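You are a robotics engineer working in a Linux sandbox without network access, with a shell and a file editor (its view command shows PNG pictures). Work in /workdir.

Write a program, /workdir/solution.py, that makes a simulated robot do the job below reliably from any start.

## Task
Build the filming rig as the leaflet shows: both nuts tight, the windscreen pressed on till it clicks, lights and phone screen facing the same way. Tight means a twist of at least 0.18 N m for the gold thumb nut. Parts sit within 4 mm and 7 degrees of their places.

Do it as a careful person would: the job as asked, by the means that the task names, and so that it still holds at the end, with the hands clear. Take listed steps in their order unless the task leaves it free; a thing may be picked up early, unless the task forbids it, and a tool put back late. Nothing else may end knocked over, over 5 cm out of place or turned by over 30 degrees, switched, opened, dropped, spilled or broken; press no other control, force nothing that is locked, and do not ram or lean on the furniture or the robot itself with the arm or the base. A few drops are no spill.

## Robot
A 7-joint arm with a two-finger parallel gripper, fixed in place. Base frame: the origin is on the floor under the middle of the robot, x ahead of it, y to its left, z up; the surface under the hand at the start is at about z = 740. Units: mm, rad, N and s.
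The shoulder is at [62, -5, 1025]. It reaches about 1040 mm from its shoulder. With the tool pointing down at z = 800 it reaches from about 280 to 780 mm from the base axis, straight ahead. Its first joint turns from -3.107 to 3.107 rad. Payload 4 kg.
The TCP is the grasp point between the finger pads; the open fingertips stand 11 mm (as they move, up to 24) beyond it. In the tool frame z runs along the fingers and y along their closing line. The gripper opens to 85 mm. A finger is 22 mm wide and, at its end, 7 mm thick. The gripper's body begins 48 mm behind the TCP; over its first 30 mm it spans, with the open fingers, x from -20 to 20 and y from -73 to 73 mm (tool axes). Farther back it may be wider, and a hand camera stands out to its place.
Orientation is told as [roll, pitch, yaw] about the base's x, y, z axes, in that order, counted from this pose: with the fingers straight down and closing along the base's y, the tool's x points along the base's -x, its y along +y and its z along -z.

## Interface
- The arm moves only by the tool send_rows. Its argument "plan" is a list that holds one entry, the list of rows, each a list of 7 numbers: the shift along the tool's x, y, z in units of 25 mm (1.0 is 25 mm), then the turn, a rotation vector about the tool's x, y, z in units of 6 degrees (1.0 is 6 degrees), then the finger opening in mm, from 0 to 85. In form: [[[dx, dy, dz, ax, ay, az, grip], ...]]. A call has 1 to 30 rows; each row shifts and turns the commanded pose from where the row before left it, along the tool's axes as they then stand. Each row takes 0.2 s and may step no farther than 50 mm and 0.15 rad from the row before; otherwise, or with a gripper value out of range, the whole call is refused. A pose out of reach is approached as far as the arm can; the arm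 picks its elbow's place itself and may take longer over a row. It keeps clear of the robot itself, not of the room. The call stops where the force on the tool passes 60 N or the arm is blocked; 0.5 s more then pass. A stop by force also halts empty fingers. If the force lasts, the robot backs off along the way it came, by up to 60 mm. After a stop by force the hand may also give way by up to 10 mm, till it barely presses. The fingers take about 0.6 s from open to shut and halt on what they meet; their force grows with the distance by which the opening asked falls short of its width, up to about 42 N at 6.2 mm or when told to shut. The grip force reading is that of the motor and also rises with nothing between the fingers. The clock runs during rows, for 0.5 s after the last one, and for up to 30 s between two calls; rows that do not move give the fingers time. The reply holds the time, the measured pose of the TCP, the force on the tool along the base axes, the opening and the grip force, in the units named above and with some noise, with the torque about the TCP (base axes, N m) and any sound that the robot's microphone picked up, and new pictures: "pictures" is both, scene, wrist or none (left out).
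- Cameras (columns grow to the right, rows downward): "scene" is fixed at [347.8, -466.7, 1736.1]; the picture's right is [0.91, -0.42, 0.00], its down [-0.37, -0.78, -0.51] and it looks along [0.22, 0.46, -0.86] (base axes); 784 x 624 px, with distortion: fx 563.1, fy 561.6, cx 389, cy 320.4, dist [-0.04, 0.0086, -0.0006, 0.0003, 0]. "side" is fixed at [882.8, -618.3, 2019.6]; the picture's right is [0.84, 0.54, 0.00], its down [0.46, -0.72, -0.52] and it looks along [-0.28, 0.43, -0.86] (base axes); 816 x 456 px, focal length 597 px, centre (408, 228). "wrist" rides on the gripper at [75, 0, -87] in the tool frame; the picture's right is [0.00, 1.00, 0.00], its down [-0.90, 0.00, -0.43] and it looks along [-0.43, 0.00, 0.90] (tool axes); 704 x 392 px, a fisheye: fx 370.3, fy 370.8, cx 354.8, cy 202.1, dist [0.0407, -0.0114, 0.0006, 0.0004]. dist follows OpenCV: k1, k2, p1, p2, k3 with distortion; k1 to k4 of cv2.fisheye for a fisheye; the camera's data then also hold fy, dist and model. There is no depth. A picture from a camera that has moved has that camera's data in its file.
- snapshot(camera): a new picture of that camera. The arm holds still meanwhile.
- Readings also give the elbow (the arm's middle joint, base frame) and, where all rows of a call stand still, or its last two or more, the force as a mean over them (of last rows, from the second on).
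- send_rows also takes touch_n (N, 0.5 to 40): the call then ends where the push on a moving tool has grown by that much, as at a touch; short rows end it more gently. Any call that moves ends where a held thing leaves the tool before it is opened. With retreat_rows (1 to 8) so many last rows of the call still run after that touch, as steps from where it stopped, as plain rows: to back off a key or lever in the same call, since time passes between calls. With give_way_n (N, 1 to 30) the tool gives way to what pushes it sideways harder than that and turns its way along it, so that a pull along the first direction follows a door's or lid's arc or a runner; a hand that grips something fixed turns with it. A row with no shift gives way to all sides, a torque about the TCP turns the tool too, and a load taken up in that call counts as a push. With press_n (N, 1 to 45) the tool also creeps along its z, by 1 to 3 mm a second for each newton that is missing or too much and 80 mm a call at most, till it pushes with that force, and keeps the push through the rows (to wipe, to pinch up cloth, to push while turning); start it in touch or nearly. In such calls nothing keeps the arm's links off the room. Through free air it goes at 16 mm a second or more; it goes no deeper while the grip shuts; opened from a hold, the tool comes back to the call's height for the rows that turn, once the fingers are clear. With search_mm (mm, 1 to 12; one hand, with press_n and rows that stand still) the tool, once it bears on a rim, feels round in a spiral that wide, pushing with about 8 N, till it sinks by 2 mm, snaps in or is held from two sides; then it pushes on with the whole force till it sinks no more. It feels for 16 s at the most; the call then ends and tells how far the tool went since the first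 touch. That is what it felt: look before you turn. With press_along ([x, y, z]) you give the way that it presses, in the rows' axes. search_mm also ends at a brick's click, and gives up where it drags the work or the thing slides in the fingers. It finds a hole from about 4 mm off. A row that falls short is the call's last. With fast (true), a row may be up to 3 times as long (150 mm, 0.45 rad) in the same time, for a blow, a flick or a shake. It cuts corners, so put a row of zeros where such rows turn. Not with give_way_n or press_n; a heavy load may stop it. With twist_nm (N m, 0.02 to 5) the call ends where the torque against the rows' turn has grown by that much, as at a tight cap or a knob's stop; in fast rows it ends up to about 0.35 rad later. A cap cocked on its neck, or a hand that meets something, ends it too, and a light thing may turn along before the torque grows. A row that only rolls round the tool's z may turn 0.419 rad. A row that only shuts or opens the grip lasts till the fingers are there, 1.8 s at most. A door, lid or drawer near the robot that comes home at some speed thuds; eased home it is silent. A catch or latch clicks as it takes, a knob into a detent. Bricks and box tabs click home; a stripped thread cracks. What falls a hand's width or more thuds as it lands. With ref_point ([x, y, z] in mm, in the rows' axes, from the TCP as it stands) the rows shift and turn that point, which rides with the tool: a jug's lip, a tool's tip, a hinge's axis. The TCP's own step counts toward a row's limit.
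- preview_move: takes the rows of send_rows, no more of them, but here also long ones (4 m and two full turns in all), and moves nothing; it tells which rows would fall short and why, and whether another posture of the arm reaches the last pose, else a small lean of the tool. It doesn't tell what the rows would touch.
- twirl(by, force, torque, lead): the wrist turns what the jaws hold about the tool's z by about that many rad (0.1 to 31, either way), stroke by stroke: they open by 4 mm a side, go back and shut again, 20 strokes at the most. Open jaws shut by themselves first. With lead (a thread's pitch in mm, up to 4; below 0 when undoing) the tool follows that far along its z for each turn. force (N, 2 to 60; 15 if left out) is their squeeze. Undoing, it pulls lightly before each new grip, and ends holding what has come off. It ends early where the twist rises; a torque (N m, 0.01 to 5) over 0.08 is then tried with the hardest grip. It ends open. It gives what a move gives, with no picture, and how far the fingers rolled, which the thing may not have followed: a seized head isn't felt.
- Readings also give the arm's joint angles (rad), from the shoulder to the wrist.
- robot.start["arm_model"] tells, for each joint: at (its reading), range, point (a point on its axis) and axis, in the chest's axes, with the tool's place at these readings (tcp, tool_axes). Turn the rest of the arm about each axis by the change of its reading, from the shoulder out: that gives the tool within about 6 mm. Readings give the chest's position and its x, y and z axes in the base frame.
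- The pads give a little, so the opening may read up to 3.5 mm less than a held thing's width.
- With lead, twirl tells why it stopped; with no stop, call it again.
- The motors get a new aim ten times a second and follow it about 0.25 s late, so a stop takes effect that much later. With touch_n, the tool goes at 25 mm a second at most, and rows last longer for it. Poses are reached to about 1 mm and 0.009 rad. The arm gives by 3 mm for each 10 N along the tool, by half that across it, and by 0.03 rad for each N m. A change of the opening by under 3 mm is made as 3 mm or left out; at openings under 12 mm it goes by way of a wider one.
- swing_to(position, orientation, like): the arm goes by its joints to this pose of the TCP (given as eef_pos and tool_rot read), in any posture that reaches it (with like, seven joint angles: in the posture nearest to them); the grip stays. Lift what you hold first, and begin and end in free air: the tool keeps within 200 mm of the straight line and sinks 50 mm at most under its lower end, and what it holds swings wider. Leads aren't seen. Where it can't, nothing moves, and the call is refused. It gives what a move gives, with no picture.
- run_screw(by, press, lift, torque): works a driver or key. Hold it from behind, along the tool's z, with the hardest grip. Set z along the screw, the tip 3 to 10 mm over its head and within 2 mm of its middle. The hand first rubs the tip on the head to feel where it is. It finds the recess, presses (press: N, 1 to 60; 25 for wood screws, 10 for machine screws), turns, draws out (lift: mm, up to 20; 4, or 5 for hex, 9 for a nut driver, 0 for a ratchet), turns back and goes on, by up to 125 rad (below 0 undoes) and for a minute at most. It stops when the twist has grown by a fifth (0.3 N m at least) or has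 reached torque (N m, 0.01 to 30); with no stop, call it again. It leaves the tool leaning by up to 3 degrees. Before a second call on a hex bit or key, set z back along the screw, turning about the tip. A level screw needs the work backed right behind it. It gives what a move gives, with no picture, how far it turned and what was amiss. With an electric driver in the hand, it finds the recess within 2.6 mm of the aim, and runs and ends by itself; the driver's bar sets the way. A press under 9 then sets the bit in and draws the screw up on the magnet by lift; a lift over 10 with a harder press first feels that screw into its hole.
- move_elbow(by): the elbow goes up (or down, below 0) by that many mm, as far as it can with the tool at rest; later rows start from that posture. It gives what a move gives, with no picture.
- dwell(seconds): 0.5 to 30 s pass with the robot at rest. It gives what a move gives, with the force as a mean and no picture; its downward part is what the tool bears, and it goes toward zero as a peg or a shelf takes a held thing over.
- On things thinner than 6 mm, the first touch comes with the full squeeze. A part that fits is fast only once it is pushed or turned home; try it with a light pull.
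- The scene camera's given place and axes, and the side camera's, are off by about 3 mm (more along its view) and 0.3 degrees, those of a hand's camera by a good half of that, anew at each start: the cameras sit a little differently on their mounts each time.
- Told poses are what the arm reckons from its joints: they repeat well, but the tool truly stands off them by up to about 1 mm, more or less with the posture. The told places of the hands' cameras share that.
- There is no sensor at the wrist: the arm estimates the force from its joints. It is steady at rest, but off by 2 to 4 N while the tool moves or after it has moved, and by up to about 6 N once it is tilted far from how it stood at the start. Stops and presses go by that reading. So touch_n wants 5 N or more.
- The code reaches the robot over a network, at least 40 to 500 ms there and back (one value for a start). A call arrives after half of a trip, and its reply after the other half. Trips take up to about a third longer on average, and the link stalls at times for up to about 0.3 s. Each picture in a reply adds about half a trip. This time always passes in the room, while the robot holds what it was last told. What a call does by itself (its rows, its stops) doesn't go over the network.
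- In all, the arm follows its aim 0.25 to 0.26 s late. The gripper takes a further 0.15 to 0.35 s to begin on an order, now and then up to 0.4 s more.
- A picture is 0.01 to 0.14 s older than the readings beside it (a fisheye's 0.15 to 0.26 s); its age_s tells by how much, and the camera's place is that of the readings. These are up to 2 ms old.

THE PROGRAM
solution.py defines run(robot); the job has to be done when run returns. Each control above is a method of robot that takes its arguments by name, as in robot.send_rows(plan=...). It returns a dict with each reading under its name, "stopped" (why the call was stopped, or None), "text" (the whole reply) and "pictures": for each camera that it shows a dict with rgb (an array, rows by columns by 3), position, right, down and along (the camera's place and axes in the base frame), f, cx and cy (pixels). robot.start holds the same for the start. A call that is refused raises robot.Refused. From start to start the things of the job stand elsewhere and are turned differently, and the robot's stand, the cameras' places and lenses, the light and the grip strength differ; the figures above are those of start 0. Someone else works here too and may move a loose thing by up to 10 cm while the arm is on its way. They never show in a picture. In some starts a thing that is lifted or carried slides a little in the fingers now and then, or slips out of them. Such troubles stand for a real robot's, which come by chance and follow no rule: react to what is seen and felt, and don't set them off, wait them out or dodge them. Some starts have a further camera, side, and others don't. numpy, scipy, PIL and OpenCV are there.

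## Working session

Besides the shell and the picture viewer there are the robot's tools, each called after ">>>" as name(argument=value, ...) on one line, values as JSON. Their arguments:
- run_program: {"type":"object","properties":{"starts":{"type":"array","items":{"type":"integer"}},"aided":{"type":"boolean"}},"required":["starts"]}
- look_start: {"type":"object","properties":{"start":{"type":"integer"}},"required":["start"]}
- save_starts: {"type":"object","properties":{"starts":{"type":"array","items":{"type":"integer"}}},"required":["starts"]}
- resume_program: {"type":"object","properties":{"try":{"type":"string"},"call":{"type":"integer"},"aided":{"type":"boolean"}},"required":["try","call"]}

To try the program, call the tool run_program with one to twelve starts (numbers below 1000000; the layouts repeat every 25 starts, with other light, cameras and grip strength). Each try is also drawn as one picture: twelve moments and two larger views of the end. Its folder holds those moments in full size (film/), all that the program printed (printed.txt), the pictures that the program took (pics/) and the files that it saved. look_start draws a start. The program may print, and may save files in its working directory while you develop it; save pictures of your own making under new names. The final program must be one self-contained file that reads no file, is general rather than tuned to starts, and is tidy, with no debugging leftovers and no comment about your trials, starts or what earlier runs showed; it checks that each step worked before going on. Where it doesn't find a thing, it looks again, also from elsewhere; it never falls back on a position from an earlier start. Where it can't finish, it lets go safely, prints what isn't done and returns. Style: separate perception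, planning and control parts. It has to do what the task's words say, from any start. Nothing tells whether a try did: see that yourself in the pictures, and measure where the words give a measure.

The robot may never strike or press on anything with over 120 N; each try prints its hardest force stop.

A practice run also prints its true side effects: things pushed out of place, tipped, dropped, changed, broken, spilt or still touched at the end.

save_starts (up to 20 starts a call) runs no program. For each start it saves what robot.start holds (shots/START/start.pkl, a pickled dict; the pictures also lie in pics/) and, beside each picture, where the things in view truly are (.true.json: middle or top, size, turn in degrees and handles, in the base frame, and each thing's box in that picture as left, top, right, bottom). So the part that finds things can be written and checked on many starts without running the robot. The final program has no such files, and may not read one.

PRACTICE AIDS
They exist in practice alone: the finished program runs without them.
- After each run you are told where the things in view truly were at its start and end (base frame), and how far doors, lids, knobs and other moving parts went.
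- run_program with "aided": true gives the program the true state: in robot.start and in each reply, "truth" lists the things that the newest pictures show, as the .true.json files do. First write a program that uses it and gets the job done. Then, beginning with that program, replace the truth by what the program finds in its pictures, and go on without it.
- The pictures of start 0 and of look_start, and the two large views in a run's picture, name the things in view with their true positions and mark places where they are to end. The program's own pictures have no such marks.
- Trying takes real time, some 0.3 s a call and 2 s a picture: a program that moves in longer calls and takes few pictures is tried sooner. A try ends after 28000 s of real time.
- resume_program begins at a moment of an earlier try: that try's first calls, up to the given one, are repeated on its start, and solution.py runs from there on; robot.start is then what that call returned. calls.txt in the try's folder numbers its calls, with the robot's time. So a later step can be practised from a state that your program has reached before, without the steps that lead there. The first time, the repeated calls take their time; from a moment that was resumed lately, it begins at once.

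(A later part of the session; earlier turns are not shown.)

```bash
cd /workdir && cat src/70_arm.py src/75_worker.py
```

```text
# =====================================================================================
# Control: moving the arm and the fingers
# =====================================================================================

ROW_SECONDS, ROW_SHIFT, ROW_TURN, MOST_ROWS = 0.2, 25.0, 6 * DEG, 30
SKID = 4.5


def paced(path, speed):
    """A pose for each row along a path, starting and ending gently."""
    legs = [max(norm(b[:3, 3] - a[:3, 3]), 340 * angle_between(a, b), 1e-6) for a, b in zip(path, path[1:])]
    count = math.ceil(1.5 * sum(legs) / (speed * ROW_SECONDS))
    time = np.arange(1, count + 1) / count
    stations = np.interp(time ** 2 * (3 - 2 * time) * sum(legs), np.cumsum([0, *legs]), np.arange(len(path)))
    return [blend(path[i], path[i + 1], s - i) for s, i in zip(stations, np.minimum(stations.astype(int), len(legs) - 1))]


class Arm:
    """Sends moves to the robot; keeps its latest readings and the pose that it aims at."""

    def __init__(self, robot):
        self.robot = robot
        self.bias = np.zeros(3)
        self.asked = WIDEST
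        self.sounds = []
        self.note(robot.start)

    def note(self, reply, aim=None):
        """Takes over a reply's readings; tool poses are kept in line with the hand camera's told place."""
        self.reply = reply
        self.joints = np.array(reply['joint angles'], float)
        self.opening = float(reply['grip_width'])
        self.force = np.array(reply.get('mean force', reply['ft_force']), float)
        self.sounds += [line for line in reply['text'].splitlines() if line.startswith('heard')]
        picture = (reply.get('pictures') or {}).get('wrist')
        if picture:
            self.tool = camera_frame(picture) @ inv(CAMERA_MOUNT)
            self.bias += (self.tool[:3, 3] - reply['eef_pos'] - self.bias) * (0.1 if self.bias.any() else 1)
        else:
            rot = Rotation.from_euler('xyz', reply['tool_rot']).as_matrix() @ FINGERS_DOWN
            self.tool = pose(self.bias + reply['eef_pos'], rot)
        arrived = not reply['stopped'] and 'out of reach' not in reply['text']
        self.aim = aim if arrived and aim is not None else self.tool
        return arrived

    def heard(self, *sounds):
        return any(sound in line for line in self.sounds for sound in sounds)

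    def stopped_by(self, cause):
        return cause in (self.reply['stopped'] or '')

    def follow(self, poses, **options):
        """Sends one row for each pose; tells whether the rows ran to their end."""
        for i in range(0, len(poses), MOST_ROWS):
            some = poses[i:i + MOST_ROWS]
            steps = [inv(a) @ b for a, b in zip([self.aim, *some], some)]
            rows = np.array([[*(s[:3, 3] / ROW_SHIFT), *(rotvec_of(s[:3, :3]) / ROW_TURN), self.asked] for s in steps])
            if not self.note(self.robot.send_rows(plan=[rows.round(6).tolist()], **options), some[-1]):
                return False
        return True

    def move(self, *goals, speed=230, settle=0, **options):
        """Goes in straight lines through the goals, easing in and out of each."""
        poses = [p for leg in zip((self.aim, *goals), goals) for p in paced(leg, speed)]
        return self.follow(poses + poses[-1:] * settle, **options)

    def glide(self, path, speed=230):
        """Goes along a path without halting at its poses."""
        return self.follow(paced([self.aim, *path], speed))

    def move_by(self, shift, **options):
        return self.move(shifted(self.aim, shift), **options)

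    def rest(self, rows, **options):
        return self.follow([self.aim] * rows, **options)

    def swing(self, start, end, is_clear=None):
        """Goes from one posture to another: by the joints where that is clear and allowed, else by rows the same way."""
        hops = math.ceil(np.abs((end - start) / (1.1, 1, 1, 1, 1.4, 0.9, 2.2)).max() + 1e-6)
        stops = np.linspace(start, end, hops + 1)
        for before, stop in zip(stops, stops[1:]):
            tool, arrived = tool_of(stop), None
            if not is_clear or is_clear(self.joints, stop):
                angles = Rotation.from_matrix(tool[:3, :3] @ FINGERS_DOWN).as_euler('xyz')
                with contextlib.suppress(self.robot.Refused):
                    arrived = self.note(self.robot.swing_to(position=(tool[:3, 3] - self.bias).tolist(),
                                                            orientation=angles.tolist(), like=stop.tolist()), tool)
            if not (self.glide(swing_path(before, stop)[1:]) if arrived is None else arrived):
                return False
        return True

    def lower(self, depth, touch=8):
        """Goes straight down until the tool meets something, by this depth at the most."""
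        count = math.ceil(depth / 2.5)
        return not self.follow([shifted(self.aim, -depth * (i + 1) / count * Z) for i in range(count)], touch_n=touch)

    def push(self, force, idle, floor):
        """Pushes down with this force over the idle reading, unless the tool sinks below the floor or skids aside;
        then eases off. Gives the force that was felt."""
        felt, spot = 0.0, self.tool[:2, 3]
        for _ in range(14):
            if felt > force - 2 or self.tool[2, 3] < floor or norm(self.tool[:2, 3] - spot) > SKID:
                break
            self.move_by(-min(0.45 * (force - felt), 8) * Z, speed=30, settle=2)
            felt = self.force[2] - idle[2]
        self.move_by(max(self.tool[2, 3] - self.aim[2, 3] - 0.5, 0) * Z, speed=40)
        return felt

    def twirl(self, **options):
        """Turns what is between the fingers; gives the angle by which they rolled."""
        self.note(self.robot.twirl(**options))
        self.asked = min(self.opening, WIDEST)
        return abs(self.reply.get('fingers rolled', 0))

    def grip(self, opening, rows=2):
        self.asked = float(np.clip(opening, 0, WIDEST))
        self.rest(rows)
        return self.opening

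    def snapshot(self, camera):
        return self.robot.snapshot(camera=camera)['pictures'][camera]

    def picture(self):
        """A picture of the hand camera, taken once the arm has come to rest in free air."""
        self.rest(2, pictures='wrist')
        if norm(self.tool[:3, 3] - self.aim[:3, 3]) > 1.5 or angle_between(self.tool, self.aim) > 0.015:
            self.aim = self.tool
        return self.reply['pictures']['wrist']


# =====================================================================================
# Control: looking, carrying, taking and setting down
# =====================================================================================

FOAM_SQUEEZE, THIN = 14.0, 13.0


class Setback(Exception):
    """A step did not work; it may be tried again."""


@dataclass
class Load:
    thing: Thing           # keeps the pose at which it was taken
    taken: Grasp
    outline: Outline
    in_hand: np.ndarray    # the part's pose in the tool frame
    sure: np.ndarray       # that pose when it was last known for sure
    has_slid: bool = False
    askew: bool = False    # it sits in no way that the cameras can make out
    false_alarms: int = 0  # slides that the hand camera saw and the scene camera did not

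    @property
    def in_doubt(self):
        return self.in_hand is not self.sure

    @property
    def grasp(self):
        return replace(self.taken, hand=inv(self.in_hand))

    @property
    def solids(self):
        return self.thing.kind.shape.solids.moved(self.in_hand)


class Worker:
    """The arm with its camera, what it knows of the table, and what it holds."""

    def __init__(self, robot):
        self.arm, self.world = Arm(robot), World()
        self.scene = scene = View(robot.start['pictures']['scene'], self.arm.tool, self.arm.opening)
        self.bearing = bearing_of(scene.on_level(scene.middle[None], TABLE_Z)[0] - SHOULDER)
        self.mount_error, self.scene_error = np.eye(4), np.eye(4)
        self.load = None
        self.lost = []     # things that are not where they were last known to be

    # ----- moving about -----

    def body(self):
        if self.load:
            return laden_body(self.arm.opening, self.load.thing.kind, self.load.in_hand)
        return hand_body(round(min(self.arm.opening, WIDEST)))

    def untwist(self):
        """The arm may tip its wrist over by itself; then it rises until it has room to swing back. Tells whether it had."""
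        arm, space, twisted = self.arm, Space(self.world), self.arm.joints[5] < 0
        for _ in range(6 if twisted else 0):
            here = raised(arm.aim, 0)
            if here is not None and space.along_swing(self.body(), arm.joints, posture(here)) > 10:
                arm.swing(arm.joints, posture(here))
                break
            arm.move_by(50 * Z)
        return twisted

    def try_travel(self, goal):
        """Takes the hand and its load through free space to the goal; gives False if there is no way.
        Where the arm falls short, it swings on from there if that is clear, else the rest of the way is planned anew."""
        arm, space, body = self.arm, Space(self.world), self.body()
        is_clear = functools.partial(space.may_swing, body)
        for _ in range(3):
            route = plan_route(space, body, arm.aim, goal)
            if route is None:
                return False
            up, postures, down = route
            arrived = arm.move(*up)
            if postures and self.untwist():
                continue
            if postures and not arm.reply['stopped'] and (arrived or is_clear(arm.joints, postures[1])):
                arrived = arm.swing(postures[0] if arrived else arm.joints, postures[1], is_clear) and arm.move(*down)
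            stopped = arm.reply['stopped']
            self.check_hold()
            if stopped:
                raise Setback('the arm was stopped on its way')
            if arrived:
                return True
        return False

    def travel(self, goal):
        if not self.try_travel(goal):
            raise Setback('there is no free way')

    def set_fingers(self, opening):
        """Opens or shuts the empty hand, after rising as far as that takes room."""
        space, body, low = Space(self.world), hand_body(round(opening)), self.arm.aim
        if space.clearance(body, low) < 3:
            stands = (raised(low, low[2, 3] + up) for up in range(30, 300, 30))
            self.travel(next((stand for stand in stands if stand is not None and space.clearance(body, stand) > 3), low))
        self.arm.grip(opening)

    # ----- looking -----

    def look(self):
        picture = self.arm.picture()
        self.check_hold()
        view = View(picture, self.arm.tool, self.arm.opening, self.load and self.load.solids)
        view.correct(self.mount_error)
        return view

    def look_from(self, stands):
        """Views from those of the stands, well above the table, that the hand can get to."""
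        views = []
        for stand in stands:
            if self.try_travel(stand):
                if not self.load and self.arm.asked < WIDEST:
                    self.set_fingers(WIDEST)
                views.append(self.look())
        return views or [self.look()]

    def look_over(self, place):
        return self.look_from(stands_over(Space(self.world), self.body() + hand_body(WIDEST), place))

    def look_at_rig(self):
        views = self.look_over(apply(self.world.the(BASE).frame, POST_TOP * Z))
        follow_rig(self.world, views)
        return views

    def first_survey(self):
        """Looks over the whole table, learns how the cameras sit, and finds the things."""
        views = [self.look()]
        for again in (False, True):
            openings = itertools.chain((60, 30), itertools.repeat(WIDEST))
            for stand, opening in zip(survey_stands(self.bearing, again), openings):
                if self.arm.swing(self.arm.joints, posture(stand)):
                    if opening != self.arm.asked:
                        self.arm.grip(opening)
                    views.append(self.look())
            self.world, self.mount_error = survey(views, self.bearing)
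            if not self.world.missing():
                break
        if self.world.things:
            self.world.find_missing(views, convincing=PRESENT)
            self.scene_error = calibrate_fixed(self.scene, self.world.things)

    def review(self):
        """Looks over the whole table again, for what has been moved and for what is missing."""
        world, views = self.world, []
        for again in (False, True):
            views += self.look_from(survey_stands(self.bearing, again))
            follow_rig(world, views)
            for thing in note_changes(world, views, world.the(BASE), doubt=CERTAIN)[1]:
                world.strike_off(thing)
            world.find_missing(views, convincing=PRESENT if again else CONVINCING)
            if not world.missing():
                return

    def find_lost(self):
        """Looks for each lost thing round the place where it was lost."""
        world = self.world
        while self.lost:
            thing = self.lost.pop()
            views = self.look_over(np.append(thing.middle[:2], TABLE_Z))
            fit = world.search_berths(thing.kind, views)
            if rating(fit) < CERTAIN:
                fit = max(fit, world.search_near(thing.kind, thing.middle, 200, views), world.search_below(thing, views),
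                          key=rating)
            if rating(fit) > CONVINCING:
                world.add(thing.kind, fit.frame)
            for other in note_changes(world, views, world.the(BASE))[1]:
                world.strike_off(other)

    def lose(self, thing):
        self.world.strike_off(thing)
        self.lost.append(thing)
        raise Setback(f'the {thing.kind.name} is not where it should be')

    # ----- taking and holding -----

    def approach(self, thing, ready):
        """Comes up to a thing, looking at it from the side and from the ready pose.
        Tells whether it, and all round it, still stood as expected."""
        world, views = self.world, []
        for stand in vantages(Space(world), self.body(), ready, thing, world.solids(thing))[:1] + [ready]:
            self.travel(stand)
            views.append(self.look())
            if len(views) > 1 and any(thing in some for some in note_changes(world, views[-1:])):
                return False
            fit = find_again(world, thing, views)
            if rating(fit) < PRESENT:
                self.lose(thing)
            moved = displacement(thing, fit.frame) > 6
            world.move(thing, fit.frame)
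            if moved or (len(views) == 1 and note_changes(world, views, thing)[0]):
                return False
        return True

    def get_level_with(self, thing, width):
        """Beside a thin thing, the fingertips feel for the table; they will just clear it once shut to this width."""
        arm = self.arm
        if apply(thing.frame, thing.kind.skin)[:, 2].max() < TABLE_Z + THIN:
            growth = (tip_reach(width) - tip_reach(arm.asked)) * -arm.aim[2, 2]
            arm.move_by((max(growth - 0.5, 0.8) if arm.lower(9 + growth, touch=7) else growth) * Z, speed=20)

    def close_on(self, thing, tool, width):
        """Moves the open fingers in and shuts them on a thing of this width."""
        arm, ready, opening = self.arm, self.arm.aim, self.arm.asked
        if not arm.move(backed(tool, STAND_OFF - 8), tool, speed=60, touch_n=14):
            arm.move(ready, speed=100)
            raise Setback(f'the fingers met something at the {thing.kind.name}')
        self.get_level_with(thing, width)
        if thing.kind is WINDSCREEN:
            arm.grip(width - FOAM_SQUEEZE, rows=5)
        elif not max(width - 3.6, 0.8) < arm.grip(0) < width + 3:
            arm.grip(opening)
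            arm.move(ready, speed=100)
            raise Setback(f'the fingers missed the {thing.kind.name}')

    def take(self, thing, grasp):
        """Takes a thing up; gives False if things have been moved, so that the transfer must be planned anew."""
        self.set_fingers(grasp.opening)
        try:
            if not self.approach(thing, backed(grasp.tool_at(thing.kind, thing.frame), STAND_OFF)):
                return False
            tool = grasp.tool_at(thing.kind, thing.frame)
            self.close_on(thing, tool, grasp.width)
        except Setback:
            thing.failed += (grasp.hand,)
            raise
        self.world.strike_off(thing)
        in_hand = inv(self.arm.tool) @ tool @ inv(grasp.hand)
        in_hand[1, 3] = inv(grasp.hand)[1, 3]
        load = self.load = Load(thing, grasp, Outline(thing.kind), in_hand, in_hand)
        load.in_hand = load.outline.learn(in_hand, self.look())
        if not (thing.kind is RING_LIGHT and can_roll(RING_LIGHT, in_hand)):
            load.sure = load.in_hand
        self.arm.move_by(LIFT * Z, speed=50)
        self.check_hold()
        return True

    def note_slip(self):
        self.lost.append(Thing(self.load.thing.kind, self.arm.tool @ self.load.in_hand))
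        self.load = None
        raise Setback(f'the {self.lost[-1].kind.name} slipped out of the fingers')

    def check_hold(self):
        """The fingers' opening tells whether a part is still held; for foam, which gives way, it only confirms a slip."""
        arm, load = self.arm, self.load
        if load:
            least = 0 if load.thing.kind is WINDSCREEN else 0.9 * load.taken.width - 1.5
            if arm.stopped_by('left the tool'):
                arm.rest(4)
                least = max(least, arm.asked + 0.7)
            if arm.opening < least:
                self.note_slip()

    def look_at_load(self):
        """Gives a new view and the held part's pose in the tool frame; a slide in the fingers is taken note of."""
        view, load = self.look(), self.load
        if load.thing.kind is WINDSCREEN and not load.outline.is_there(load.in_hand, view):
            self.note_slip()
        in_hand, slid = load.outline.locate(load.in_hand, view)
        if slid and load.false_alarms < 2:
            load.in_hand, load.has_slid = in_hand, True
            view.set_load(load.solids)
        return view, load.in_hand if slid else in_hand

    def show_load(self):
        """Holds the part up to the scene camera, which sees it from the side, and takes note of how it sits."""
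        arm, load, kind = self.arm, self.load, self.load.thing.kind
        stands = showing_stands(self.world, self.scene, self.body(), arm.aim)
        for count, stand in enumerate(itertools.islice(stands, 0 if kind is NUT else 2)):
            self.travel(stand)
            view, outline = self.look(), Outline(kind)
            side_view = View(arm.snapshot('scene'), arm.tool, arm.opening)
            side_view.correct(self.scene_error)
            in_hand = outline.measure(load.sure, view, side_view)
            if in_hand is not None:
                slid = displacement(Thing(kind, load.sure), in_hand) > 3
                load.false_alarms += load.in_doubt and not slid
                load.in_hand, load.outline, load.has_slid = in_hand, outline, load.has_slid or slid
                break
            if count and load.in_doubt and kind.stands:
                load.askew = True
                raise Setback(f'the {kind.name} sits askew in the fingers')
        load.sure = load.in_hand

    # ----- setting down and pushing -----

    def let_go(self, frame, seat=None):
        """Opens the fingers, leaving the part at this frame, and draws back."""
        thing = Thing(self.load.thing.kind, frame, seat)
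        self.arm.grip(self.load.taken.release)
        self.load = None
        self.world.things.append(thing)
        self.arm.move(backed(self.arm.tool, STAND_OFF), speed=100)
        return thing

    def lay_down(self, target=None):
        """Sets the held part on the table, at the target if that can still be reached."""
        arm, load, world = self.arm, self.load, self.world
        for _ in range(0 if load.askew else 5):
            if not target or not best_target(Space(world), load.thing.kind, load.grasp, [target]):
                target = plan_parking(world, load.thing, load.grasp)
            if not target:
                break
            self.travel(shifted(target.frame @ inv(load.in_hand), target.drop * Z))
            view, in_hand = self.look_at_load()
            home = target.frame @ inv(in_hand)
            if load.in_doubt:
                self.show_load()
            elif not note_changes(world, [view])[0] and angle_between(home, arm.aim) < 0.1:
                arm.move(shifted(home, target.drop * Z), speed=60)
                arm.lower(target.drop + 0.5)
                self.check_hold()
                thing = self.let_go(target.frame)
                if rating(refit(world, thing, [self.look()])) < PRESENT:
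                    self.lose(thing)
                return
        self.set_down_by_touch()

    def set_down_by_touch(self):
        """Lowers the held part, however it sits in the fingers, onto a free place and lets go; it must be found anew."""
        arm, load = self.arm, self.load
        for place in free_places(self.world, load.thing):
            tool = pose(place, turn((bearing_of(place - SHOULDER) + math.pi) * Z) @ FINGERS_DOWN)
            if self.try_travel(shifted(tool, (self.body().points[:, 2].max() + 30) * Z)):
                break
        arm.lower(arm.aim[2, 3] - TABLE_Z)
        self.lose(self.let_go(arm.tool @ load.in_hand))

    def shove(self, thing, shove):
        """Moves a thing over the table with the shut fingertips, and finds it again."""
        arm, ready, expected = self.arm, shove.path[0], thing.middle
        self.set_fingers(0)
        if not self.approach(thing, ready):
            return
        if arm.move(shifted(shove.start, (thing.middle - expected) * (1, 1, 0)), speed=60, touch_n=12):
            if not shove.on_top:
                self.get_level_with(thing, 0)
                arm.move_by(shove.shift, speed=40, touch_n=18)
            elif arm.lower(12, touch=7):
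                arm.move_by(shove.shift, speed=30, press_n=10, press_along=(-arm.tool[2, :3]).tolist())
                arm.aim = arm.tool
                arm.move_by(3 * Z, speed=20)
        arm.move(backed(arm.aim, SHOVE_STAND_OFF), speed=100)
        self.world.strike_off(thing)
        self.lost.append(thing)
        self.find_lost()

    def drag_base(self, drag):
        """Draws the base a little aside by one of its posts, and finds it again."""
        arm, base = self.arm, self.world.the(BASE)
        path = [inv(base.frame) @ tool for tool in drag_path(self.world, drag)]
        self.set_fingers(40)
        if self.approach(base, backed(base.frame @ path[0], STAND_OFF)):
            path = [base.frame @ hand for hand in path]
            self.close_on(base, path[0], 20)
            arm.glide([shifted(tool, 2.5 * Z) for tool in path] + path[-1:], speed=30)
            arm.grip(40)
            arm.move_by(STAND_OFF * Z)
            self.world.move(base, drag.base_at(base.frame))
            self.look_at_rig()
```

```bash
cd /workdir && cat src/80_fitting.py src/90_job.py
```

```text
# =====================================================================================
# Control: fitting a part into its seat
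# =====================================================================================

THREAD_PITCH, NUT_TORQUE, LEAST_NUT_ROLL = 1.25, 0.3, 20.0
GRIP_PUSH, FIRMEST_PUSH = 24.0, 52.0
OVERRUN = 11.0    # the arm gives, so it aims this far beyond a place at which it expects a touch
NUDGES = ((0, 0), (0, 0), (1.5, 0), (-1.5, 0), (0, 0), (0, 1.5), (0, -1.5), (3, 0), (0, 0), (-3, 0), (1.5, 1.5), (-1.5, -1.5))


def has_clicked(arm):
    return arm.heard('click', 'snap')


def looks_seated(worker, thing):
    fit = fit_in_seat(worker.world, thing, [worker.look()])
    return fit.score > 0.42 and fit.amount > 15 and -4 < fit.frame[2, 3] - thing.frame[2, 3] < 2.5


def press_on(worker, thing, force):
    """Presses on a seated part's top with the fingertips; gives how far it was felt to stand above its place."""
    arm, (touch, opening) = worker.arm, pressing_pose(worker.world, thing)
    above = shifted(touch, (HOVER + thing.seat.entry) * Z)
    worker.set_fingers(opening)
    worker.travel(above)
    arm.rest(3)
    idle = arm.force
    if arm.lower(above[2, 3] - touch[2, 3] + OVERRUN):
        arm.push(force, idle, touch[2, 3] - (9 if thing.kind is WINDSCREEN else 4))
    short = arm.tool[2, 3] - touch[2, 3]
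    arm.move(above, speed=100)
    return short


def press_home(worker, thing):
    """Presses on a part until it is felt, or heard, to be home. One that will not go home has to be fitted anew."""
    for force in (thing.seat.push, min(1.35 * thing.seat.push, FIRMEST_PUSH)):
        short = press_on(worker, thing, force)
        if has_clicked(worker.arm) if thing.kind is WINDSCREEN else -4 < short < 2.5:
            return
    if short > 3:
        thing.frame, thing.seat = shifted(thing.frame, short * Z), None
        raise Setback(f'the {thing.kind.name} does not go home')
    if short < -4 and not looks_seated(worker, thing):
        worker.lose(thing)


def check_rig(worker):
    """Looks over the parts on the bar: one that has fallen out is lost, one that may not be home is pressed on."""
    world, views = worker.world, worker.look_at_rig()
    for thing in [thing for thing in world.things if thing.seat]:
        on_top = thing.seat.push and thing.seat.host is not BASE
        if on_top and has_fallen(world, thing, views):
            worker.lose(thing)
        if not thing.checked or (on_top and stands_proud(world, thing, views)):
            thing.checked = True
            press_home(worker, topmost(world, thing))


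class Fitting:
    """Brings the held part into its seat, makes it fast, and checks that it sits there."""

    def __init__(self, worker, target):
        self.worker, self.arm, self.world, self.load = worker, worker.arm, worker.world, worker.load
        self.seat, self.kind, self.host = target.seat, target.seat.kind, worker.world.the(target.seat.host)
        self.in_host = inv(self.host.frame) @ target.frame
        self.views = []
        self.home = None           # the tool's pose once the part is in its seat
        self.idle = None           # the force reading in free air
        self.voids = 0             # how often the part has been lowered without meeting anything

    @property
    def target(self):
        return Target(self.host.frame @ self.in_host, self.seat)

    @property
    def short(self):
        """How far the held part still is above its place."""
        return self.arm.tool[2, 3] - self.home[2, 3]

    def run(self):
        self.insert()
        if not self.seat.panel:
            self.arm.push(12, self.idle, self.home[2, 3] + 1)
            self.worker.let_go(shifted(self.target.frame, self.short * Z))
            return
        firm = self.screw_down() if self.kind is NUT else self.push_home()
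        thing = self.worker.let_go(self.host.frame @ pose(self.seat.place), self.seat)
        if not (looks_seated(self.worker, thing) and firm):
            press_home(self.worker, thing)
        thing.checked = True

    def hover(self):
        """The tool's pose just above the seat, for the way that the part now sits in the fingers."""
        if self.load.has_slid:
            space, frame = Space(self.world), self.target.frame
            targets = [Target(alike, self.seat) for alike in sorted(self.kind.alike(frame), key=lambda f: angle_between(f, frame))]
            target = next((target for target in targets if still_fits(space, self.load.grasp, target)), None)
            if not target:
                raise Setback(f'the {self.kind.name} sits badly in the fingers')
            self.in_host = inv(self.host.frame) @ target.frame
        return shifted(self.target.frame @ inv(self.load.in_hand), self.target.drop * Z)

    def look(self):
        """Looks at the held part and at the host that is to take it; tells whether the host is where it was."""
        view, in_hand = self.worker.look_at_load()
        self.views = self.views[-2:] + [view]
        fit = examine(self.host.kind, self.host.frame, self.views, self.world.solids(self.host), HOSTING, (7, 4, 2.5, 2))
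        if rating(fit) > ABSENT:
            self.world.move(self.host, fit.frame)
        self.home, self.idle = self.target.frame @ inv(in_hand), self.arm.force
        return fit.score > 0.35

    def look_from_the_side(self):
        stands = vantages(Space(self.world), self.worker.body(), self.hover(), self.host, self.world.solids(self.host))
        self.worker.travel(stands[0] if stands else self.hover())
        self.views = []
        return self.look()

    def find_host(self, first):
        """Makes sure of where the host is: at first a look from the side may do, else the whole rig is looked over."""
        if not (first and self.look_from_the_side()):
            views = self.worker.look_at_rig()
            if not self.look_from_the_side() and self.host.seat and any(
                    fault(self.world, self.host, views) for fault in (has_fallen, stands_proud)):
                raise Setback(f'the {self.host.kind.name} has come out of its seat')

    def take_aim(self):
        for _ in range(4):
            if self.load.in_doubt:
                self.worker.show_load()
            self.worker.travel(self.hover())
            self.look()
            if not self.load.in_doubt and norm(self.hover()[:3, 3] - self.arm.aim[:3, 3]) < 3:
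                return True
        return False

    def lower(self):
        """Lowers the part until it meets something. The filter's rails end below the top of the light's face,
        so it comes down in front of that face and is laid against it."""
        arm, front = self.arm, -self.host.frame[:3, 1]
        if self.host.kind is FILL_LIGHT:
            arm.move_by(2.5 * front, speed=20)
            if arm.lower(HOVER + 3):
                return True
            arm.move_by(-3.2 * front, speed=15)
        return arm.lower(arm.aim[2, 3] - self.home[2, 3] + OVERRUN)

    def enter(self, nudge, firmly, feel_round):
        """Lowers the part onto its seat; tells whether it has gone in."""
        arm, inside = self.arm, self.seat.inside
        aside = unit(self.home[:3, 1] * (1, 1, 0))
        arm.move(shifted(self.home, self.target.drop * Z + nudge[0] * np.cross(Z, aside) + nudge[1] * aside), speed=40)
        touched = self.lower()
        self.worker.check_hold()
        if not touched:
            self.voids += 1
            return False
        if self.short > inside and firmly:
            arm.push(min(self.seat.push, 18 if self.kind.stands else 12), self.idle, self.home[2, 3] + 1)
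        if self.short > inside and feel_round:
            arm.rest(3, press_n=12, search_mm=3, press_along=(-arm.tool[2, :3]).tolist())
            arm.aim = arm.tool
        self.worker.check_hold()
        doubtful = firmly and not self.kind.stands and abs(self.short) > 1.5
        return -6 < self.short < inside and not (doubtful and self.has_given_way())

    def has_given_way(self):
        """Whether a flat part, instead of going in, has been pushed back or swung aside between the pads."""
        in_hand = self.worker.look_at_load()[1]
        off = (self.arm.tool @ in_hand - self.target.frame)[:3, 3]
        return self.load.in_doubt and (off[2] > self.seat.inside or norm(off[:2]) > 10)

    def insert(self):
        """A part that can stand is soon given up, to be taken anew. A flat one gets more attempts, and gentler ones,
        since it easily pivots between the pads."""
        for attempt, nudge in enumerate(NUDGES[:7] if self.kind.stands else NUDGES):
            if attempt in (1, 4, 8):
                self.worker.show_load()
            if attempt % 4 == 0:
                self.find_host(first=not attempt)
            if self.take_aim():
                self.arm.sounds.clear()
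                if self.enter(nudge, firmly=self.kind.stands or attempt > 0, feel_round=attempt in (4, 8)):
                    return
                self.arm.move_by(max(self.target.drop - self.short, HOVER) * Z, speed=40)
                if self.voids > 1 and self.host.seat and self.host.kind is not BAR:
                    self.worker.lose(self.host)
        raise Setback(f'the {self.kind.name} did not go in')

    def push_home(self):
        """Pushes the part in as hard as the fingers hold it; tells whether that has surely brought it home.
        The battery may sit too tight for that."""
        force = min(self.seat.push, GRIP_PUSH)
        felt = self.arm.push(force, self.idle, self.home[2, 3] - 3)
        if self.kind is WINDSCREEN:
            return has_clicked(self.arm)
        return felt > force - 4 and abs(self.short) < 2 and not self.load.has_slid and self.kind is not BATTERY

    def screw_down(self):
        """Turns the nut until it is tight; since the twist reading is noisy, last strokes with the hardest grip make
        sure of that. A nut that jams early, or never tightens, is taken off again."""
        arm, rolled = self.arm, 0.0
        for _ in range(6):
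            rolled += arm.twirl(by=31, force=20, torque=NUT_TORQUE, lead=THREAD_PITCH)
            if arm.stopped_by('torque asked') and rolled > LEAST_NUT_ROLL:
                arm.twirl(by=3, force=60, torque=2 * NUT_TORQUE)
                return True
        for _ in range(5):
            arm.twirl(by=-31, force=40, lead=-THREAD_PITCH)
            if arm.reply['stopped']:
                break
        arm.grip(0)
        self.worker.check_hold()
        if arm.move_by(self.target.drop * Z, speed=25, touch_n=8):
            raise Setback('the thumb nut did not run down its thread')
        return False


# =====================================================================================
# The job
# =====================================================================================

MOST_SETBACKS, MOST_TRIES = 18, 20


class Job:
    """Works through the leaflet, and recovers from what goes wrong on the way."""

    def __init__(self, robot):
        self.worker = Worker(robot)
        self.troubles = (Setback, robot.Refused)
        self.tries = dict.fromkeys(SEATS, 0)
        self.drags = 0
        self.first_base_frame = self.last_put_aside = None

    @property
    def world(self):
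        return self.worker.world

    def run(self):
        self.worker.first_survey()
        if not self.world.all(BASE):
            print('Not done: the base of the rig was not found, so nothing was built.')
            return
        self.first_base_frame = self.world.the(BASE).frame
        self.persist(self.make_room, 5)
        self.persist(self.build, MOST_SETBACKS)
        self.withdraw()
        left = ', '.join(f'{seat.kind.name} (step {seat.panel})' for seat in self.world.open_seats())
        print(f'Not done: these parts are not fitted: {left}.' if left else 'The rig is built.')

    def persist(self, stage, most_setbacks):
        for count in range(most_setbacks):
            try:
                self.recover(after_setback=count > 0)
                stage()
                return
            except self.troubles as trouble:
                print(f'Setback: {trouble}.')

    def recover(self, after_setback):
        """Empties the hand, and makes sure of where things are."""
        worker = self.worker
        if worker.load:
            self.put_aside(worker.load)
        unexplained = after_setback and not worker.lost
        worker.find_lost()
        if unexplained or self.world.lacks_parts():
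            worker.review()
        if unexplained or any(thing.seat and not thing.checked for thing in self.world.things):
            check_rig(worker)

    def put_aside(self, load):
        """A part that cannot stand is hard to take up once it lies flat, so it first gets a try at a berth."""
        kind = load.thing.kind
        berths = [] if kind.stands or load is self.last_put_aside else block_targets(self.world, kind)
        target, self.last_put_aside = best_target(Space(self.world), kind, load.grasp, berths), load
        if target:
            Fitting(self.worker, target).run()
        else:
            self.worker.lay_down()

    def make_room(self):
        """Settles which way the rig faces, and moves what would be in its way or hard to get at beside it."""
        base = self.world.the(BASE)
        while not self.world.lacks_parts():
            facing, drag, awkward = plan_site(self.world, self.first_base_frame, 3 * 4 ** self.drags)
            if not drag:
                base.frame = base.frame @ facing
                for thing in awkward:
                    self.stand_aside(thing)
                return
            self.drags += 1
            self.worker.drag_base(drag)

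    def stand_aside(self, thing):
        for _ in range(3):
            transfer = plan_transfer(self.world, thing)
            if not transfer or self.carry_out(thing, transfer):
                return

    def carry_out(self, thing, transfer):
        """Gives False if things have been moved, so that the transfer must be planned anew."""
        if not self.worker.take(thing, transfer.grasp):
            return False
        if transfer.target.seat:
            Fitting(self.worker, transfer.target).run()
        else:
            self.worker.lay_down(transfer.target)
        return True

    def build(self):
        while self.world.open_seats():
            panel = self.world.open_seats()[0].panel
            seats = [seat for seat in self.world.open_seats() if seat.panel == panel and self.tries[seat] < MOST_TRIES]
            if not seats:
                return
            self.advance(sorted(seats, key=lambda seat: self.tries[seat] // 5))
        check_rig(self.worker)

    def advance(self, seats):
        """Brings a part nearer to the first of these seats for which there is a way."""
        for seat in seats:
            pinned = self.tries[seat] > 3 or any(map(is_stored, self.world.loose(seat.kind)))
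            for caution in (1.0, 0.4) if pinned else (1.0,):
                self.world.caution = caution
                thing, transfer = plan_step(self.world, seat, detour=self.tries[seat] > 2)
                if transfer:
                    self.tries[seat] += 1
                    self.carry_out(thing, transfer)
                    return
        for seat in seats:
            self.tries[seat] += 3
            for thing in self.world.loose(seat.kind):
                shove = None if is_stored(thing) else plan_shove(self.world, thing)
                if shove:
                    self.worker.shove(thing, shove)
                    return
        raise Setback(f'no way was found to take the {seats[0].kind.name}')

    def withdraw(self):
        """Sets down what is still held, and takes the hand up clear of everything."""
        worker = self.worker
        for _ in range(3):
            with contextlib.suppress(*self.troubles):
                if worker.load:
                    worker.set_down_by_touch()
        high = raised(worker.arm.aim, TABLE_Z + 330)
        if high is not None:
            with contextlib.suppress(*self.troubles):
                worker.try_travel(high)


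def run(robot):
    Job(robot).run()
```

```bash
cd /workdir && cat src/45_world.py src/40_finding.py; grep -n "line_is_free" src/*.py dev/*.py
```

```text
# =====================================================================================
# Perception: the picture of the whole table
# =====================================================================================

WANTED = (BAR, PEG_BLOCK, SLOTTED_BLOCK, BASE, RING_LIGHT, POP_SHIELD, PHONE, FILTER, MICROPHONE,
          CRADLE, MOUNT, WINDSCREEN, NUT, NUT, LEAFLET, BATTERY, FILL_LIGHT)
ABSENT, PRESENT, CONVINCING, CERTAIN = 0.15, 0.25, 0.34, 0.45    # ratings of a fit


def is_stored(thing):
    """Whether a part stands in one of the blocks."""
    return (not thing.seat and any(kind is thing.kind for kind, _, _ in STORES)
            and tilt_of(thing.frame) < 0.3 and thing.frame[2, 3] > TABLE_Z + 3)


def displacement(thing, frame):
    """How far, at the most, a thing's surface is from where it would be at this frame."""
    points = thing.kind.skin * (1 if thing.kind.turns else Z)
    return norm(apply(frame, points) - apply(thing.frame, points)).max()


@dataclass
class World:
    """The table and the things that have been found on it."""
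    table: np.ndarray = None
    things: list = field(default_factory=list)
    origins: dict = field(default_factory=dict)    # where each sort of thing was first found
    caution: float = 1.0                           # the share of its usual distance that the hand keeps from things

    def copy(self):
        return replace(self, things=[replace(thing) for thing in self.things])

    def with_moved(self, thing, frame):
        """A copy in which the thing stands at this frame, and the thing's counterpart in it."""
        world = self.copy()
        twin = world.things[self.things.index(thing)]
        world.move(twin, frame)
        return world, twin

    def loose(self, kind):
        return [thing for thing in self.all(kind) if not thing.seat]

    def open_seats(self):
        return [seat for seat in SEATS if not any(thing.seat is seat for thing in self.things)]

    def all(self, kind):
        return [thing for thing in self.things if thing.kind is kind]

    def the(self, kind):
        return self.all(kind)[0]

    def missing(self):
        return [kind for i, kind in enumerate(WANTED) if WANTED[:i + 1].count(kind) > len(self.all(kind))]

    def lacks_parts(self):
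        return any(kind.holds or kind is BASE for kind in self.missing())

    def solids(self, *left_out):
        return Solids.union([thing.solids for thing in self.things if thing not in left_out])

    def riders(self, thing):
        """What goes along when this thing is moved."""
        direct = [t for t in self.things if (t.seat.host is thing.kind if t.seat else
                                             is_stored(t) and any(s[:2] == (t.kind, thing.kind) for s in STORES))]
        return direct + [t for rider in direct for t in self.riders(rider)]

    def move(self, thing, frame):
        change = frame @ inv(thing.frame)
        for t in (thing, *self.riders(thing)):
            t.frame = pose(apply(change, t.frame[:3, 3]), turn(rotvec_of(change[:3, :3] @ t.frame[:3, :3])))

    def ready_seats(self, kind):
        """The open seats for a part whose host is in the rig, each with its pose."""
        hosts = [thing for thing in self.things if thing.seat or thing.kind is BASE]
        return [(seat, host.frame @ pose(seat.place)) for seat in self.open_seats() if seat.kind is kind
                for host in hosts if host.kind is seat.host]

    def add(self, kind, frame):
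        """Takes in a thing that has been found; a push-fit part that sits in its seat counts as part of the rig."""
        thing = Thing(kind, frame)
        self.origins.setdefault(kind, frame[:3, 3])
        for seat, home in self.ready_seats(kind):
            if seat.push and displacement(thing, kind.nearest_alike(home, frame)) < 5:
                thing = Thing(kind, home, seat)
        self.things.append(thing)

    def strike_off(self, thing):
        gone = (thing, *self.riders(thing))
        self.things = [t for t in self.things if t not in gone]

    def inset(self, places):
        """How far these places lie within the table's edges."""
        local = (places[..., :2] - self.table[:2, 3]) @ self.table[:2, :2]
        return (TABLE.size[:2] / 2 - np.abs(local)).min(-1)

    def find_table(self, views, bearing):
        guess = SHOULDER + 600 * heading(bearing)
        plane = Field(views, guess - 1150, guess + 1150, 8, Solids())
        fit = search(TABLE, plane, Solids(), lambda places: norm(places - guess[:2]) < 400)
        if rating(fit) > 0.25:
            away = (fit.frame[:3, 3] - SHOULDER) @ fit.frame[:3, 1] > 0
            self.table = fit.frame if away else fit.frame @ HALF_TURN

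    def search_berths(self, kind, views):
        """The best fit of a part among the places where the blocks or the rig hold it."""
        berths = [block.frame @ pose(place) for stored, block_kind, place in STORES if stored is kind
                  for block in self.all(block_kind)] + [home for _, home in self.ready_seats(kind)]
        frames = [berth @ pose(rot=turn(i * math.pi / 2 * Z)) for berth in berths for i in range(4 // (kind.turns or 4))]
        others = self.solids()
        return max((examine(kind, frame, views, others, STORED) for frame in frames), key=rating, default=Fit(np.eye(4)))

    def search_below(self, thing, views):
        """The best fit of a part that has fallen straight down, onto the table or something low, without toppling."""
        kind, others = thing.kind, self.solids()
        fall = apply(thing.frame, kind.skin)[:, 2].min() - TABLE_Z
        fits = [examine(kind, shifted(thing.frame, (level - fall) * Z), views, others, LOOSE) for level in (0, 8, 15, 23)]
        fits = [polished(kind, fit, views, others, LOOSE) for fit in fits]
        return max((fit for fit in fits if can_lie(kind, fit.frame, others, 4, False)), key=rating, default=Fit(np.eye(4)))

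    def search_near(self, kind, place, radius, views, *left_out):
        """The best fit of a thing round a place. The table's edges easily pass for a thing's, so fits there count less."""
        others, reach = self.solids(*left_out), radius + kind.radius + 15
        plane = Field(views, place - reach, place + reach, 4 if kind.large else 2, others)

        def allowed(places):
            return (norm(places - place[:2]) < radius) & (self.inset(places) > 0)

        def best(propped):
            fit = search(kind, plane, others, allowed, propped)
            return replace(fit, score=fit.score * (0.7 if self.inset(apply(fit.frame, kind.skin)).min() < 8 else 1))

        lying = best(False)
        propped = lying if rating(lying) > 0.55 or kind.large else best(True)
        return propped if rating(propped) > 1.15 * rating(lying) else lying

    def search_table(self, kind, plane):
        """The best fit of a thing anywhere on the table; doubtful places are searched more closely."""
        best, tried = Fit(np.eye(4)), [SHOULDER[:2]]

        def allowed(places):
            untried = (norm(places[:, None] - tried) > 70).all(1)
            return untried & (self.inset(places) > (0.7 * kind.size[1] if kind.large else 35 * kind.stands))

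        while rating(best) < CONVINCING and len(tried) < 5:
            fit = search(kind, plane, self.solids(), allowed)
            if rating(fit) > CERTAIN or not fit.amount:
                return max(best, fit, key=rating)
            place = apply(fit.frame, kind.middle)
            best = max(best, fit, self.search_near(kind, place, 70, plane.views), key=rating)
            tried.append(place[:2])
        return best

    def find_missing(self, views, kinds=WANTED, convincing=CONVINCING):
        """Searches the blocks and the whole table for what has not been found yet."""
        corners, fields = apply(self.table, TABLE.skin), {}
        for kind in [kind for kind in self.missing() if kind in kinds]:
            fit = self.search_berths(kind, views)
            if rating(fit) < (0.85 * convincing if is_stored(Thing(kind, fit.frame)) else CERTAIN):
                cell, border = (4, 200) if kind.large else (2.5, 50)
                if cell not in fields:
                    fields[cell] = Field(views, corners.min(0) - border, corners.max(0) + border, cell, self.solids())
                fit = max(fit, self.search_table(kind, fields[cell]), key=rating)
                if rating(fit) < convincing:
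                    continue
            self.add(kind, fit.frame)


def survey(views, bearing):
    """Finds the table, which lies toward the bearing, and the things on it; also gives how the hand camera sits."""
    world, mount_error = World(), calibrate(views)
    world.find_table(views, bearing)
    if world.table is not None:
        world.find_missing(views, (BAR, PEG_BLOCK, SLOTTED_BLOCK))
        mount_error = calibrate(views, world.things)
        world.find_missing(views)
    return world, mount_error

# =====================================================================================
# Perception: finding things
# =====================================================================================

LYING = springs((30, 30, 0.4), (0.002, 0.002, 0.5))
LOOSE = springs(15, 0.3)
STORED = springs((3, 3, 0.6), (0.02, 0.02, 0.04))


class Field:
    """Views laid over one another on level planes: edges and colours add up in the plane where they truly lie."""

    def __init__(self, views, low, high, cell, known):
        self.views, self.low, self.cell = views, np.asarray(low[:2], float), cell
        self.shape = tuple(4 * np.ceil((high[:2] - self.low) / (4 * cell)).astype(int))
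        self.usable, self.tones, self.levels = [], [], {}
        for view in views:
            usable = 1 - np.maximum(view.hand_mask(), view.silhouette(known, 1))
            self.usable.append(np.pad(usable[3:-3, 3:-3], 3))
            blur = 0.4 * cell * view.focal[0] / (view.eye[2] - TABLE_Z)
            self.tones.append(cv2.GaussianBlur(view.tones(), (0, 0), blur))

    def places(self, cells):
        return self.low + (np.asarray(cells) + 0.5) * self.cell

    def average(self, z, images, convert=lambda image: image):
        blocks = np.stack(np.meshgrid(*(np.arange(1.5, n, 4) for n in self.shape), indexing='ij'), -1)
        points = np.dstack([self.places(blocks), np.full(blocks.shape[:2], z)])
        total, count = 0, 0.25
        for view, usable, image in zip(self.views, self.usable, images):
            steep = (view.eye[2] - z) / norm(points - view.eye)
            grid = cv2.resize(np.dstack([view.project(points), steep]).astype(np.float32), self.shape[::-1])
            pixels = np.ascontiguousarray(grid[..., :2])
            weight = cv2.remap(usable, pixels, None, cv2.INTER_NEAREST) * np.maximum(grid[..., 2], 0)
            flat = cv2.remap(image, pixels, None, cv2.INTER_LINEAR, borderMode=cv2.BORDER_REPLICATE)
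            total, count = total + weight * convert(flat), count + weight
        return total / count

    def edges(self, z):
        if z not in self.levels:
            sharp = self.average(z, self.tones, edge_directions)
            soft = cv2.GaussianBlur(np.dstack([sharp.real, sharp.imag]).astype(np.float32), (3, 3), 0.7)
            self.levels[z] = soft.view(np.complex64).ravel()
        return self.levels[z]

    def colour(self, name, z):
        return self.average(z, [view.likeness(name).astype(np.float32) for view in self.views])


def edge_directions(tones):
    """Edges as complex numbers: the angle is twice that of the gradient, the size nears 1 for a clear edge."""
    gradient = (cv2.Sobel(tones, -1, 0, 1) + 1j * cv2.Sobel(tones, -1, 1, 0)) / 8
    doubled = gradient[..., 0] ** 2 + gradient[..., 1] ** 2 + gradient[..., 2] ** 2
    return doubled / (np.abs(doubled) + 9)


def level_lines(kind, frame, count=90):
    """Samples of the nearly level lines that a thing shows from above: points, directions and weights."""
    eyes = [(TABLE_Z + 450) * Z + 200 * heading(a) for a in spread(0, 2 * math.pi, 1.3)]
    seen = [kind.shape.contours(apply(inv(frame), eye)) for eye in eyes]
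    points, along, weight = (np.concatenate([s[i] for s in seen]) for i in (0, 1, 3))
    along = along @ frame[:3, :3].T
    weight = weight * (np.abs(along[:, 2]) < 0.85)
    bearing = np.rint(np.arctan2(along[:, 1], along[:, 0]) / (math.pi / 4)).astype(int) % 4
    weight /= np.sqrt(np.bincount(bearing, weight)[bearing] + 1)
    chosen = np.random.default_rng(0).choice(len(points), count, p=weight / weight.sum())
    return apply(frame, points[chosen]), along[chosen]


def top_patch(kind, frame):
    """The main colour that a thing shows from above, and samples of where it has it."""
    top = kind.normals @ frame[2, :3] > 0.5
    names, counts = np.unique(kind.paint[top], return_counts=True)
    colour = names[(counts * (names != 'any')).argmax()]
    skin = apply(frame, kind.skin[top & (kind.paint == colour)])
    return colour, skin[np.random.default_rng(0).integers(len(skin), size=30)]


def lying_guesses(kind, frame, plane, allowed):
    """Shifts and turns a thing, which rests at the origin, over the field; yields where its lines and colour agree best."""
    points, along = level_lines(kind, frame)
    levels = TABLE_Z + 2.5 * plane.cell * np.rint((points[:, 2] - TABLE_Z) / (2.5 * plane.cell))
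    colour, patch = top_patch(kind, frame)
    tint = plane.colour(colour, patch[:, 2].mean())
    radius = int(norm(np.vstack([points, patch])[:, :2]).max() / plane.cell) + 2
    cells = np.mgrid[radius:plane.shape[0] - radius, radius:plane.shape[1] - radius].reshape(2, -1).T
    cells = cells[cells.sum(1) % 2 == 0]
    busy = np.abs(plane.edges(np.sort(levels)[len(levels) // 2])).reshape(plane.shape)
    for sign, reach in ((tint, radius // 2), (busy, radius)):
        cells = cells[cv2.dilate(sign, np.ones((2 * reach + 1,) * 2, np.uint8))[tuple(cells.T)] > 0.2]
    cells = cells[allowed(plane.places(cells))]
    if not len(cells):
        return
    flat = cells @ (plane.shape[1], 1)
    span = 2 * math.pi / (kind.turns or 1e3) if abs(frame[2, 2]) > 0.99 else 2 * math.pi
    yaws = spread(0, span, min(0.2, 1.7 / radius))
    scores = np.zeros((len(yaws), len(cells)), np.float32)
    for score, yaw in zip(scores, yaws):
        rot = turn(yaw * Z)[:2, :2]
        lines, spots = (np.rint(p[:, :2] @ rot.T / plane.cell).astype(int) @ (plane.shape[1], 1) for p in (points, patch))
        wanted = (-np.exp(-2j * (np.arctan2(along[:, 1], along[:, 0]) + yaw))).astype(np.complex64)
        for z in np.unique(levels):
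            score += (wanted[levels == z] @ plane.edges(z).take(lines[levels == z, None] + flat)).real
        score *= tint.take(spots[:, None] + flat).mean(0) / len(points)
    for _ in range(60):
        row, column = np.unravel_index(scores.argmax(), scores.shape)
        yield scores[row, column], pose((*plane.places(cells[column]), 0), turn(yaws[row] * Z)) @ frame
        apart = np.abs((yaws - yaws[row] + span / 2) % span - span / 2)
        scores[np.ix_(apart < 0.5, norm(cells - cells[column]) < max(4, 0.15 * radius))] = -1


def colour_agreement(kind, frame, views, others):
    """How well the visible surface has its colours (0..1); each colour counts about alike."""
    found = {}
    pick = np.random.default_rng(0).permutation(len(kind.skin))[:500]
    skin, normals, paint = kind.skin[pick], kind.normals[pick], kind.paint[pick]
    for view in views:
        eye = apply(inv(frame), view.eye)
        seen = (unit(eye - skin) * normals).sum(1) > 0.25
        seen[seen] = view.shows(apply(frame, skin[seen]), others)
        if seen.any():
            seen[seen] = ~kind.shape.solids.crossed(eye, skin[seen] + 1.5 * normals[seen]).any(1)
        for colour in np.unique(paint[seen]):
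            pixels = view.project(apply(frame, skin[seen & (paint == colour)]))
            found.setdefault(colour, []).extend(lookup(view.likeness(colour), pixels).astype(float))
    weights = [math.sqrt(len(values)) for values in found.values()]
    return float(np.average([np.mean(v) for v in found.values()], weights=weights)) if found else 0.0


def best_views(kind, frame, views, others, count):
    points = apply(frame, kind.skin[::max(1, len(kind.skin) // 25)])
    worth = [view.shows(points, others).mean() / norm(points.mean(0) - view.eye) for view in views]
    return [views[i] for i in np.argsort(worth)[::-1][:count] if worth[i] > 0]


def examine(kind, frame, views, others, stiffness, reaches=(6, 4, 2.5, 2), anchor=None, middle=None):
    """Fits a thing from a guessed pose on, and rates the result by its edges and colours."""
    others = others.near(apply(frame, kind.middle), kind.radius + 150)
    views = best_views(kind, frame, views, others, 8 if kind.radius > 250 else 4)
    fit = fit_pose(kind.shape, frame, views, stiffness, reaches, others, anchor, middle)
    fit.colour = colour_agreement(kind, fit.frame, views, others)
    return fit


def polished(kind, fit, views, others, stiffness, nudge=4.0):
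    """A line may have caught the edge beside its own: tries again from poses close by, as long as that helps."""
    for _ in range(3):
        frame, rot = fit.frame, fit.frame[:3, :3]
        lengthwise = unit(rot[:, (kind.size * norm(rot[:2].T)).argmax()] * (1, 1, 0))
        ways = [far * way for way in (lengthwise, np.cross(Z, lengthwise)) for far in ((1, 2.5, 4) if kind.large else (1,))]
        starts = [shifted(frame, side * nudge * way) for way in ways for side in (1, -1)]
        starts += [turned_about(frame, side * 1.5 * nudge / kind.radius * Z, apply(frame, kind.middle)) for side in (1, -1)]
        before = rating(fit)
        fit = max([fit] + [examine(kind, start, views, others, stiffness, (5, 4, 3, 2), frame) for start in starts], key=rating)
        if rating(fit) < before + 0.03:
            break
    return fit


def can_lie(kind, frame, others, play, propped):
    """Whether a thing could lie at this frame, within this play: it is not in the other solids,
    and if it is propped up, it is against one of them and not in the table."""
    points = apply(frame, np.vstack([kind.skin[::3], kind.shape.solids.centre]))
    gap = others.near(apply(frame, kind.middle), kind.radius + 2 * play).distances(points).min(initial=math.inf)
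    return gap > -play and (not propped or (gap < 2 * play and points[:, 2].min() > TABLE_Z - play))


def right_way_up(kind, fit, views, others, bias=0.0):
    """Turns a fit end over end if the part's marks show that; `bias` is the evidence that it takes."""
    def evidence(frame):
        seen = fit_pose(marks, frame, views, springs(0.3 if kind is NUT else 1, 0.01), (2, 2), others)
        return (seen.score - 0.3) * seen.amount + 0.5 * frame[2, 2]

    if kind not in MARKS or not fit.amount:
        return fit
    axis, marks = MARKS[kind]
    flipped = turned_about(fit.frame, math.pi * fit.frame[:3, :3] @ axis, apply(fit.frame, kind.middle))
    return replace(fit, frame=flipped) if evidence(flipped) > evidence(fit.frame) + bias else fit


def search(kind, plane, others, allowed, propped=False):
    """The best fit of a thing that lies somewhere in the field: on the table, or propped up by something."""
    downs = kind.downs + kind.perches
    rests = [kind.resting(down) for down in downs]
    if propped:
        rests = [shifted(frame, 20 * Z) for frame in rests]
        rests += [kind.resting(turn(swing_between(-Z, unit(down))) @ (slope * way - Z)) for down in downs
                  for way in (X, Y, -X, -Y) for slope in ((0.3,) if len(kind.downs) > 2 else (0.3, 0.75))]
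    guesses = [itertools.islice((guess for guess in lying_guesses(kind, rest, plane, allowed)
                                 if can_lie(kind, guess[1], others, 9 if propped else 6, propped)), 10) for rest in rests]
    ranked = sorted(((score * 0.95 ** rank, frame) for some in guesses for rank, (score, frame) in enumerate(some)),
                    key=lambda guess: -guess[0])
    fits, stiffness = [], LOOSE if propped else LYING
    for score, frame in ranked[:30 if propped else 14]:
        if score > 0.35 * ranked[0][0]:
            reach = 2 * plane.cell * max(v.focal[0] / norm(v.eye - frame[:3, 3]) for v in plane.views)
            fit = examine(kind, frame, plane.views, others, stiffness, (max(reach, 5), max(reach / 2, 4), 3, 2, 2))
            if can_lie(kind, fit.frame, others, 4, propped):
                fits.append(fit)
    better = [polished(kind, fit, plane.views, others, stiffness) for fit in sorted(fits, key=rating)[-2:]]
    fits += [fit for fit in better if can_lie(kind, fit.frame, others, 5, propped)]
    if fits and kind in (RING_LIGHT, PHONE):
        fits.append(examine(kind, max(fits, key=rating).frame @ HALF_TURN, plane.views, others, stiffness, (3, 2)))
    return right_way_up(kind, max(fits, key=rating, default=Fit(np.eye(4))), plane.views, others)


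def calibrate_fixed(view, things):
    """How a fixed camera truly sits against its told place: it must see the things where they have been found."""
    shape = Shape(4)
    for thing in things:
        shape.join(thing.kind.shape, thing.frame)
    fit = fit_pose(shape, np.eye(4), [view], springs(4, 0.005), (9, 7, 5, 4, 3, 2, 2), middle=view.eye)
    return inv(fit.frame @ view.told) @ view.told


def calibrate(views, things=()):
    """How the hand camera truly sits against its told place: the finger pads must be where the hand has them,
    and the things (which are refitted) must be at the same place in all views."""
    ties = [springs(2.0, 0.005)] + [springs((30, 30, 0.7), (0.0005, 0.0005, 0.5))] * len(things)
    strain = np.zeros((len(ties), 6))
    for reach in (4, 3, 2, 2) if things else (9, 6, 4, 3, 2):
        found = []
        for view in views:
            error = inv(view.told) @ view.frame
            strain[0] = *error[:3, 3], *rotvec_of(error[:3, :3])
            seen = [match_edges(view, finger_shape(view.opening), view.tool, reach, own_hand=True)]
            seen += [match_edges(view, thing.kind.shape, thing.frame, reach) for thing in things]
            for index, m in enumerate(seen):
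                if m:
                    columns = np.zeros((len(m.gap), len(ties), 6))
                    columns[:, 0] = -(twist_columns(m, view.eye).reshape(-1, 3) @ view.frame[:3, :3]).reshape(-1, 6)
                    if index:
                        columns[:, index] = twist_columns(m, things[index - 1].frame[:3, 3])
                    found.append((columns.reshape(len(m.gap), -1), m.gap, m.weight * m.trust * (1 if index else 0.2)))
        step = robust_step(*map(np.concatenate, zip(*found)), 0.4 * reach, block_diag(*ties), strain.ravel())[0]
        strain += step.reshape(-1, 6)
        for thing, twist in zip(things, step.reshape(-1, 6)[1:]):
            thing.frame = twisted(thing.frame, twist, thing.frame[:3, 3])
        for view in views:
            view.correct(pose(strain[0, :3], turn(strain[0, 3:])))
    return pose(strain[0, :3], turn(strain[0, 3:]))
src/55_space.py:88:    def line_is_free(self, body, start, end):
src/55_space.py:125:    if space.line_is_free(body, low, high):
src/55_space.py:131:            if strain_along(*path[1:]) < math.inf and all(space.line_is_free(body, *leg) for leg in zip(path, path[1:])):
src/55_space.py:139:    if close and space.line_is_free(body, tool, goal):
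src/55_space.py:200:                and space.line_is_free(body, stand, tool)):
```

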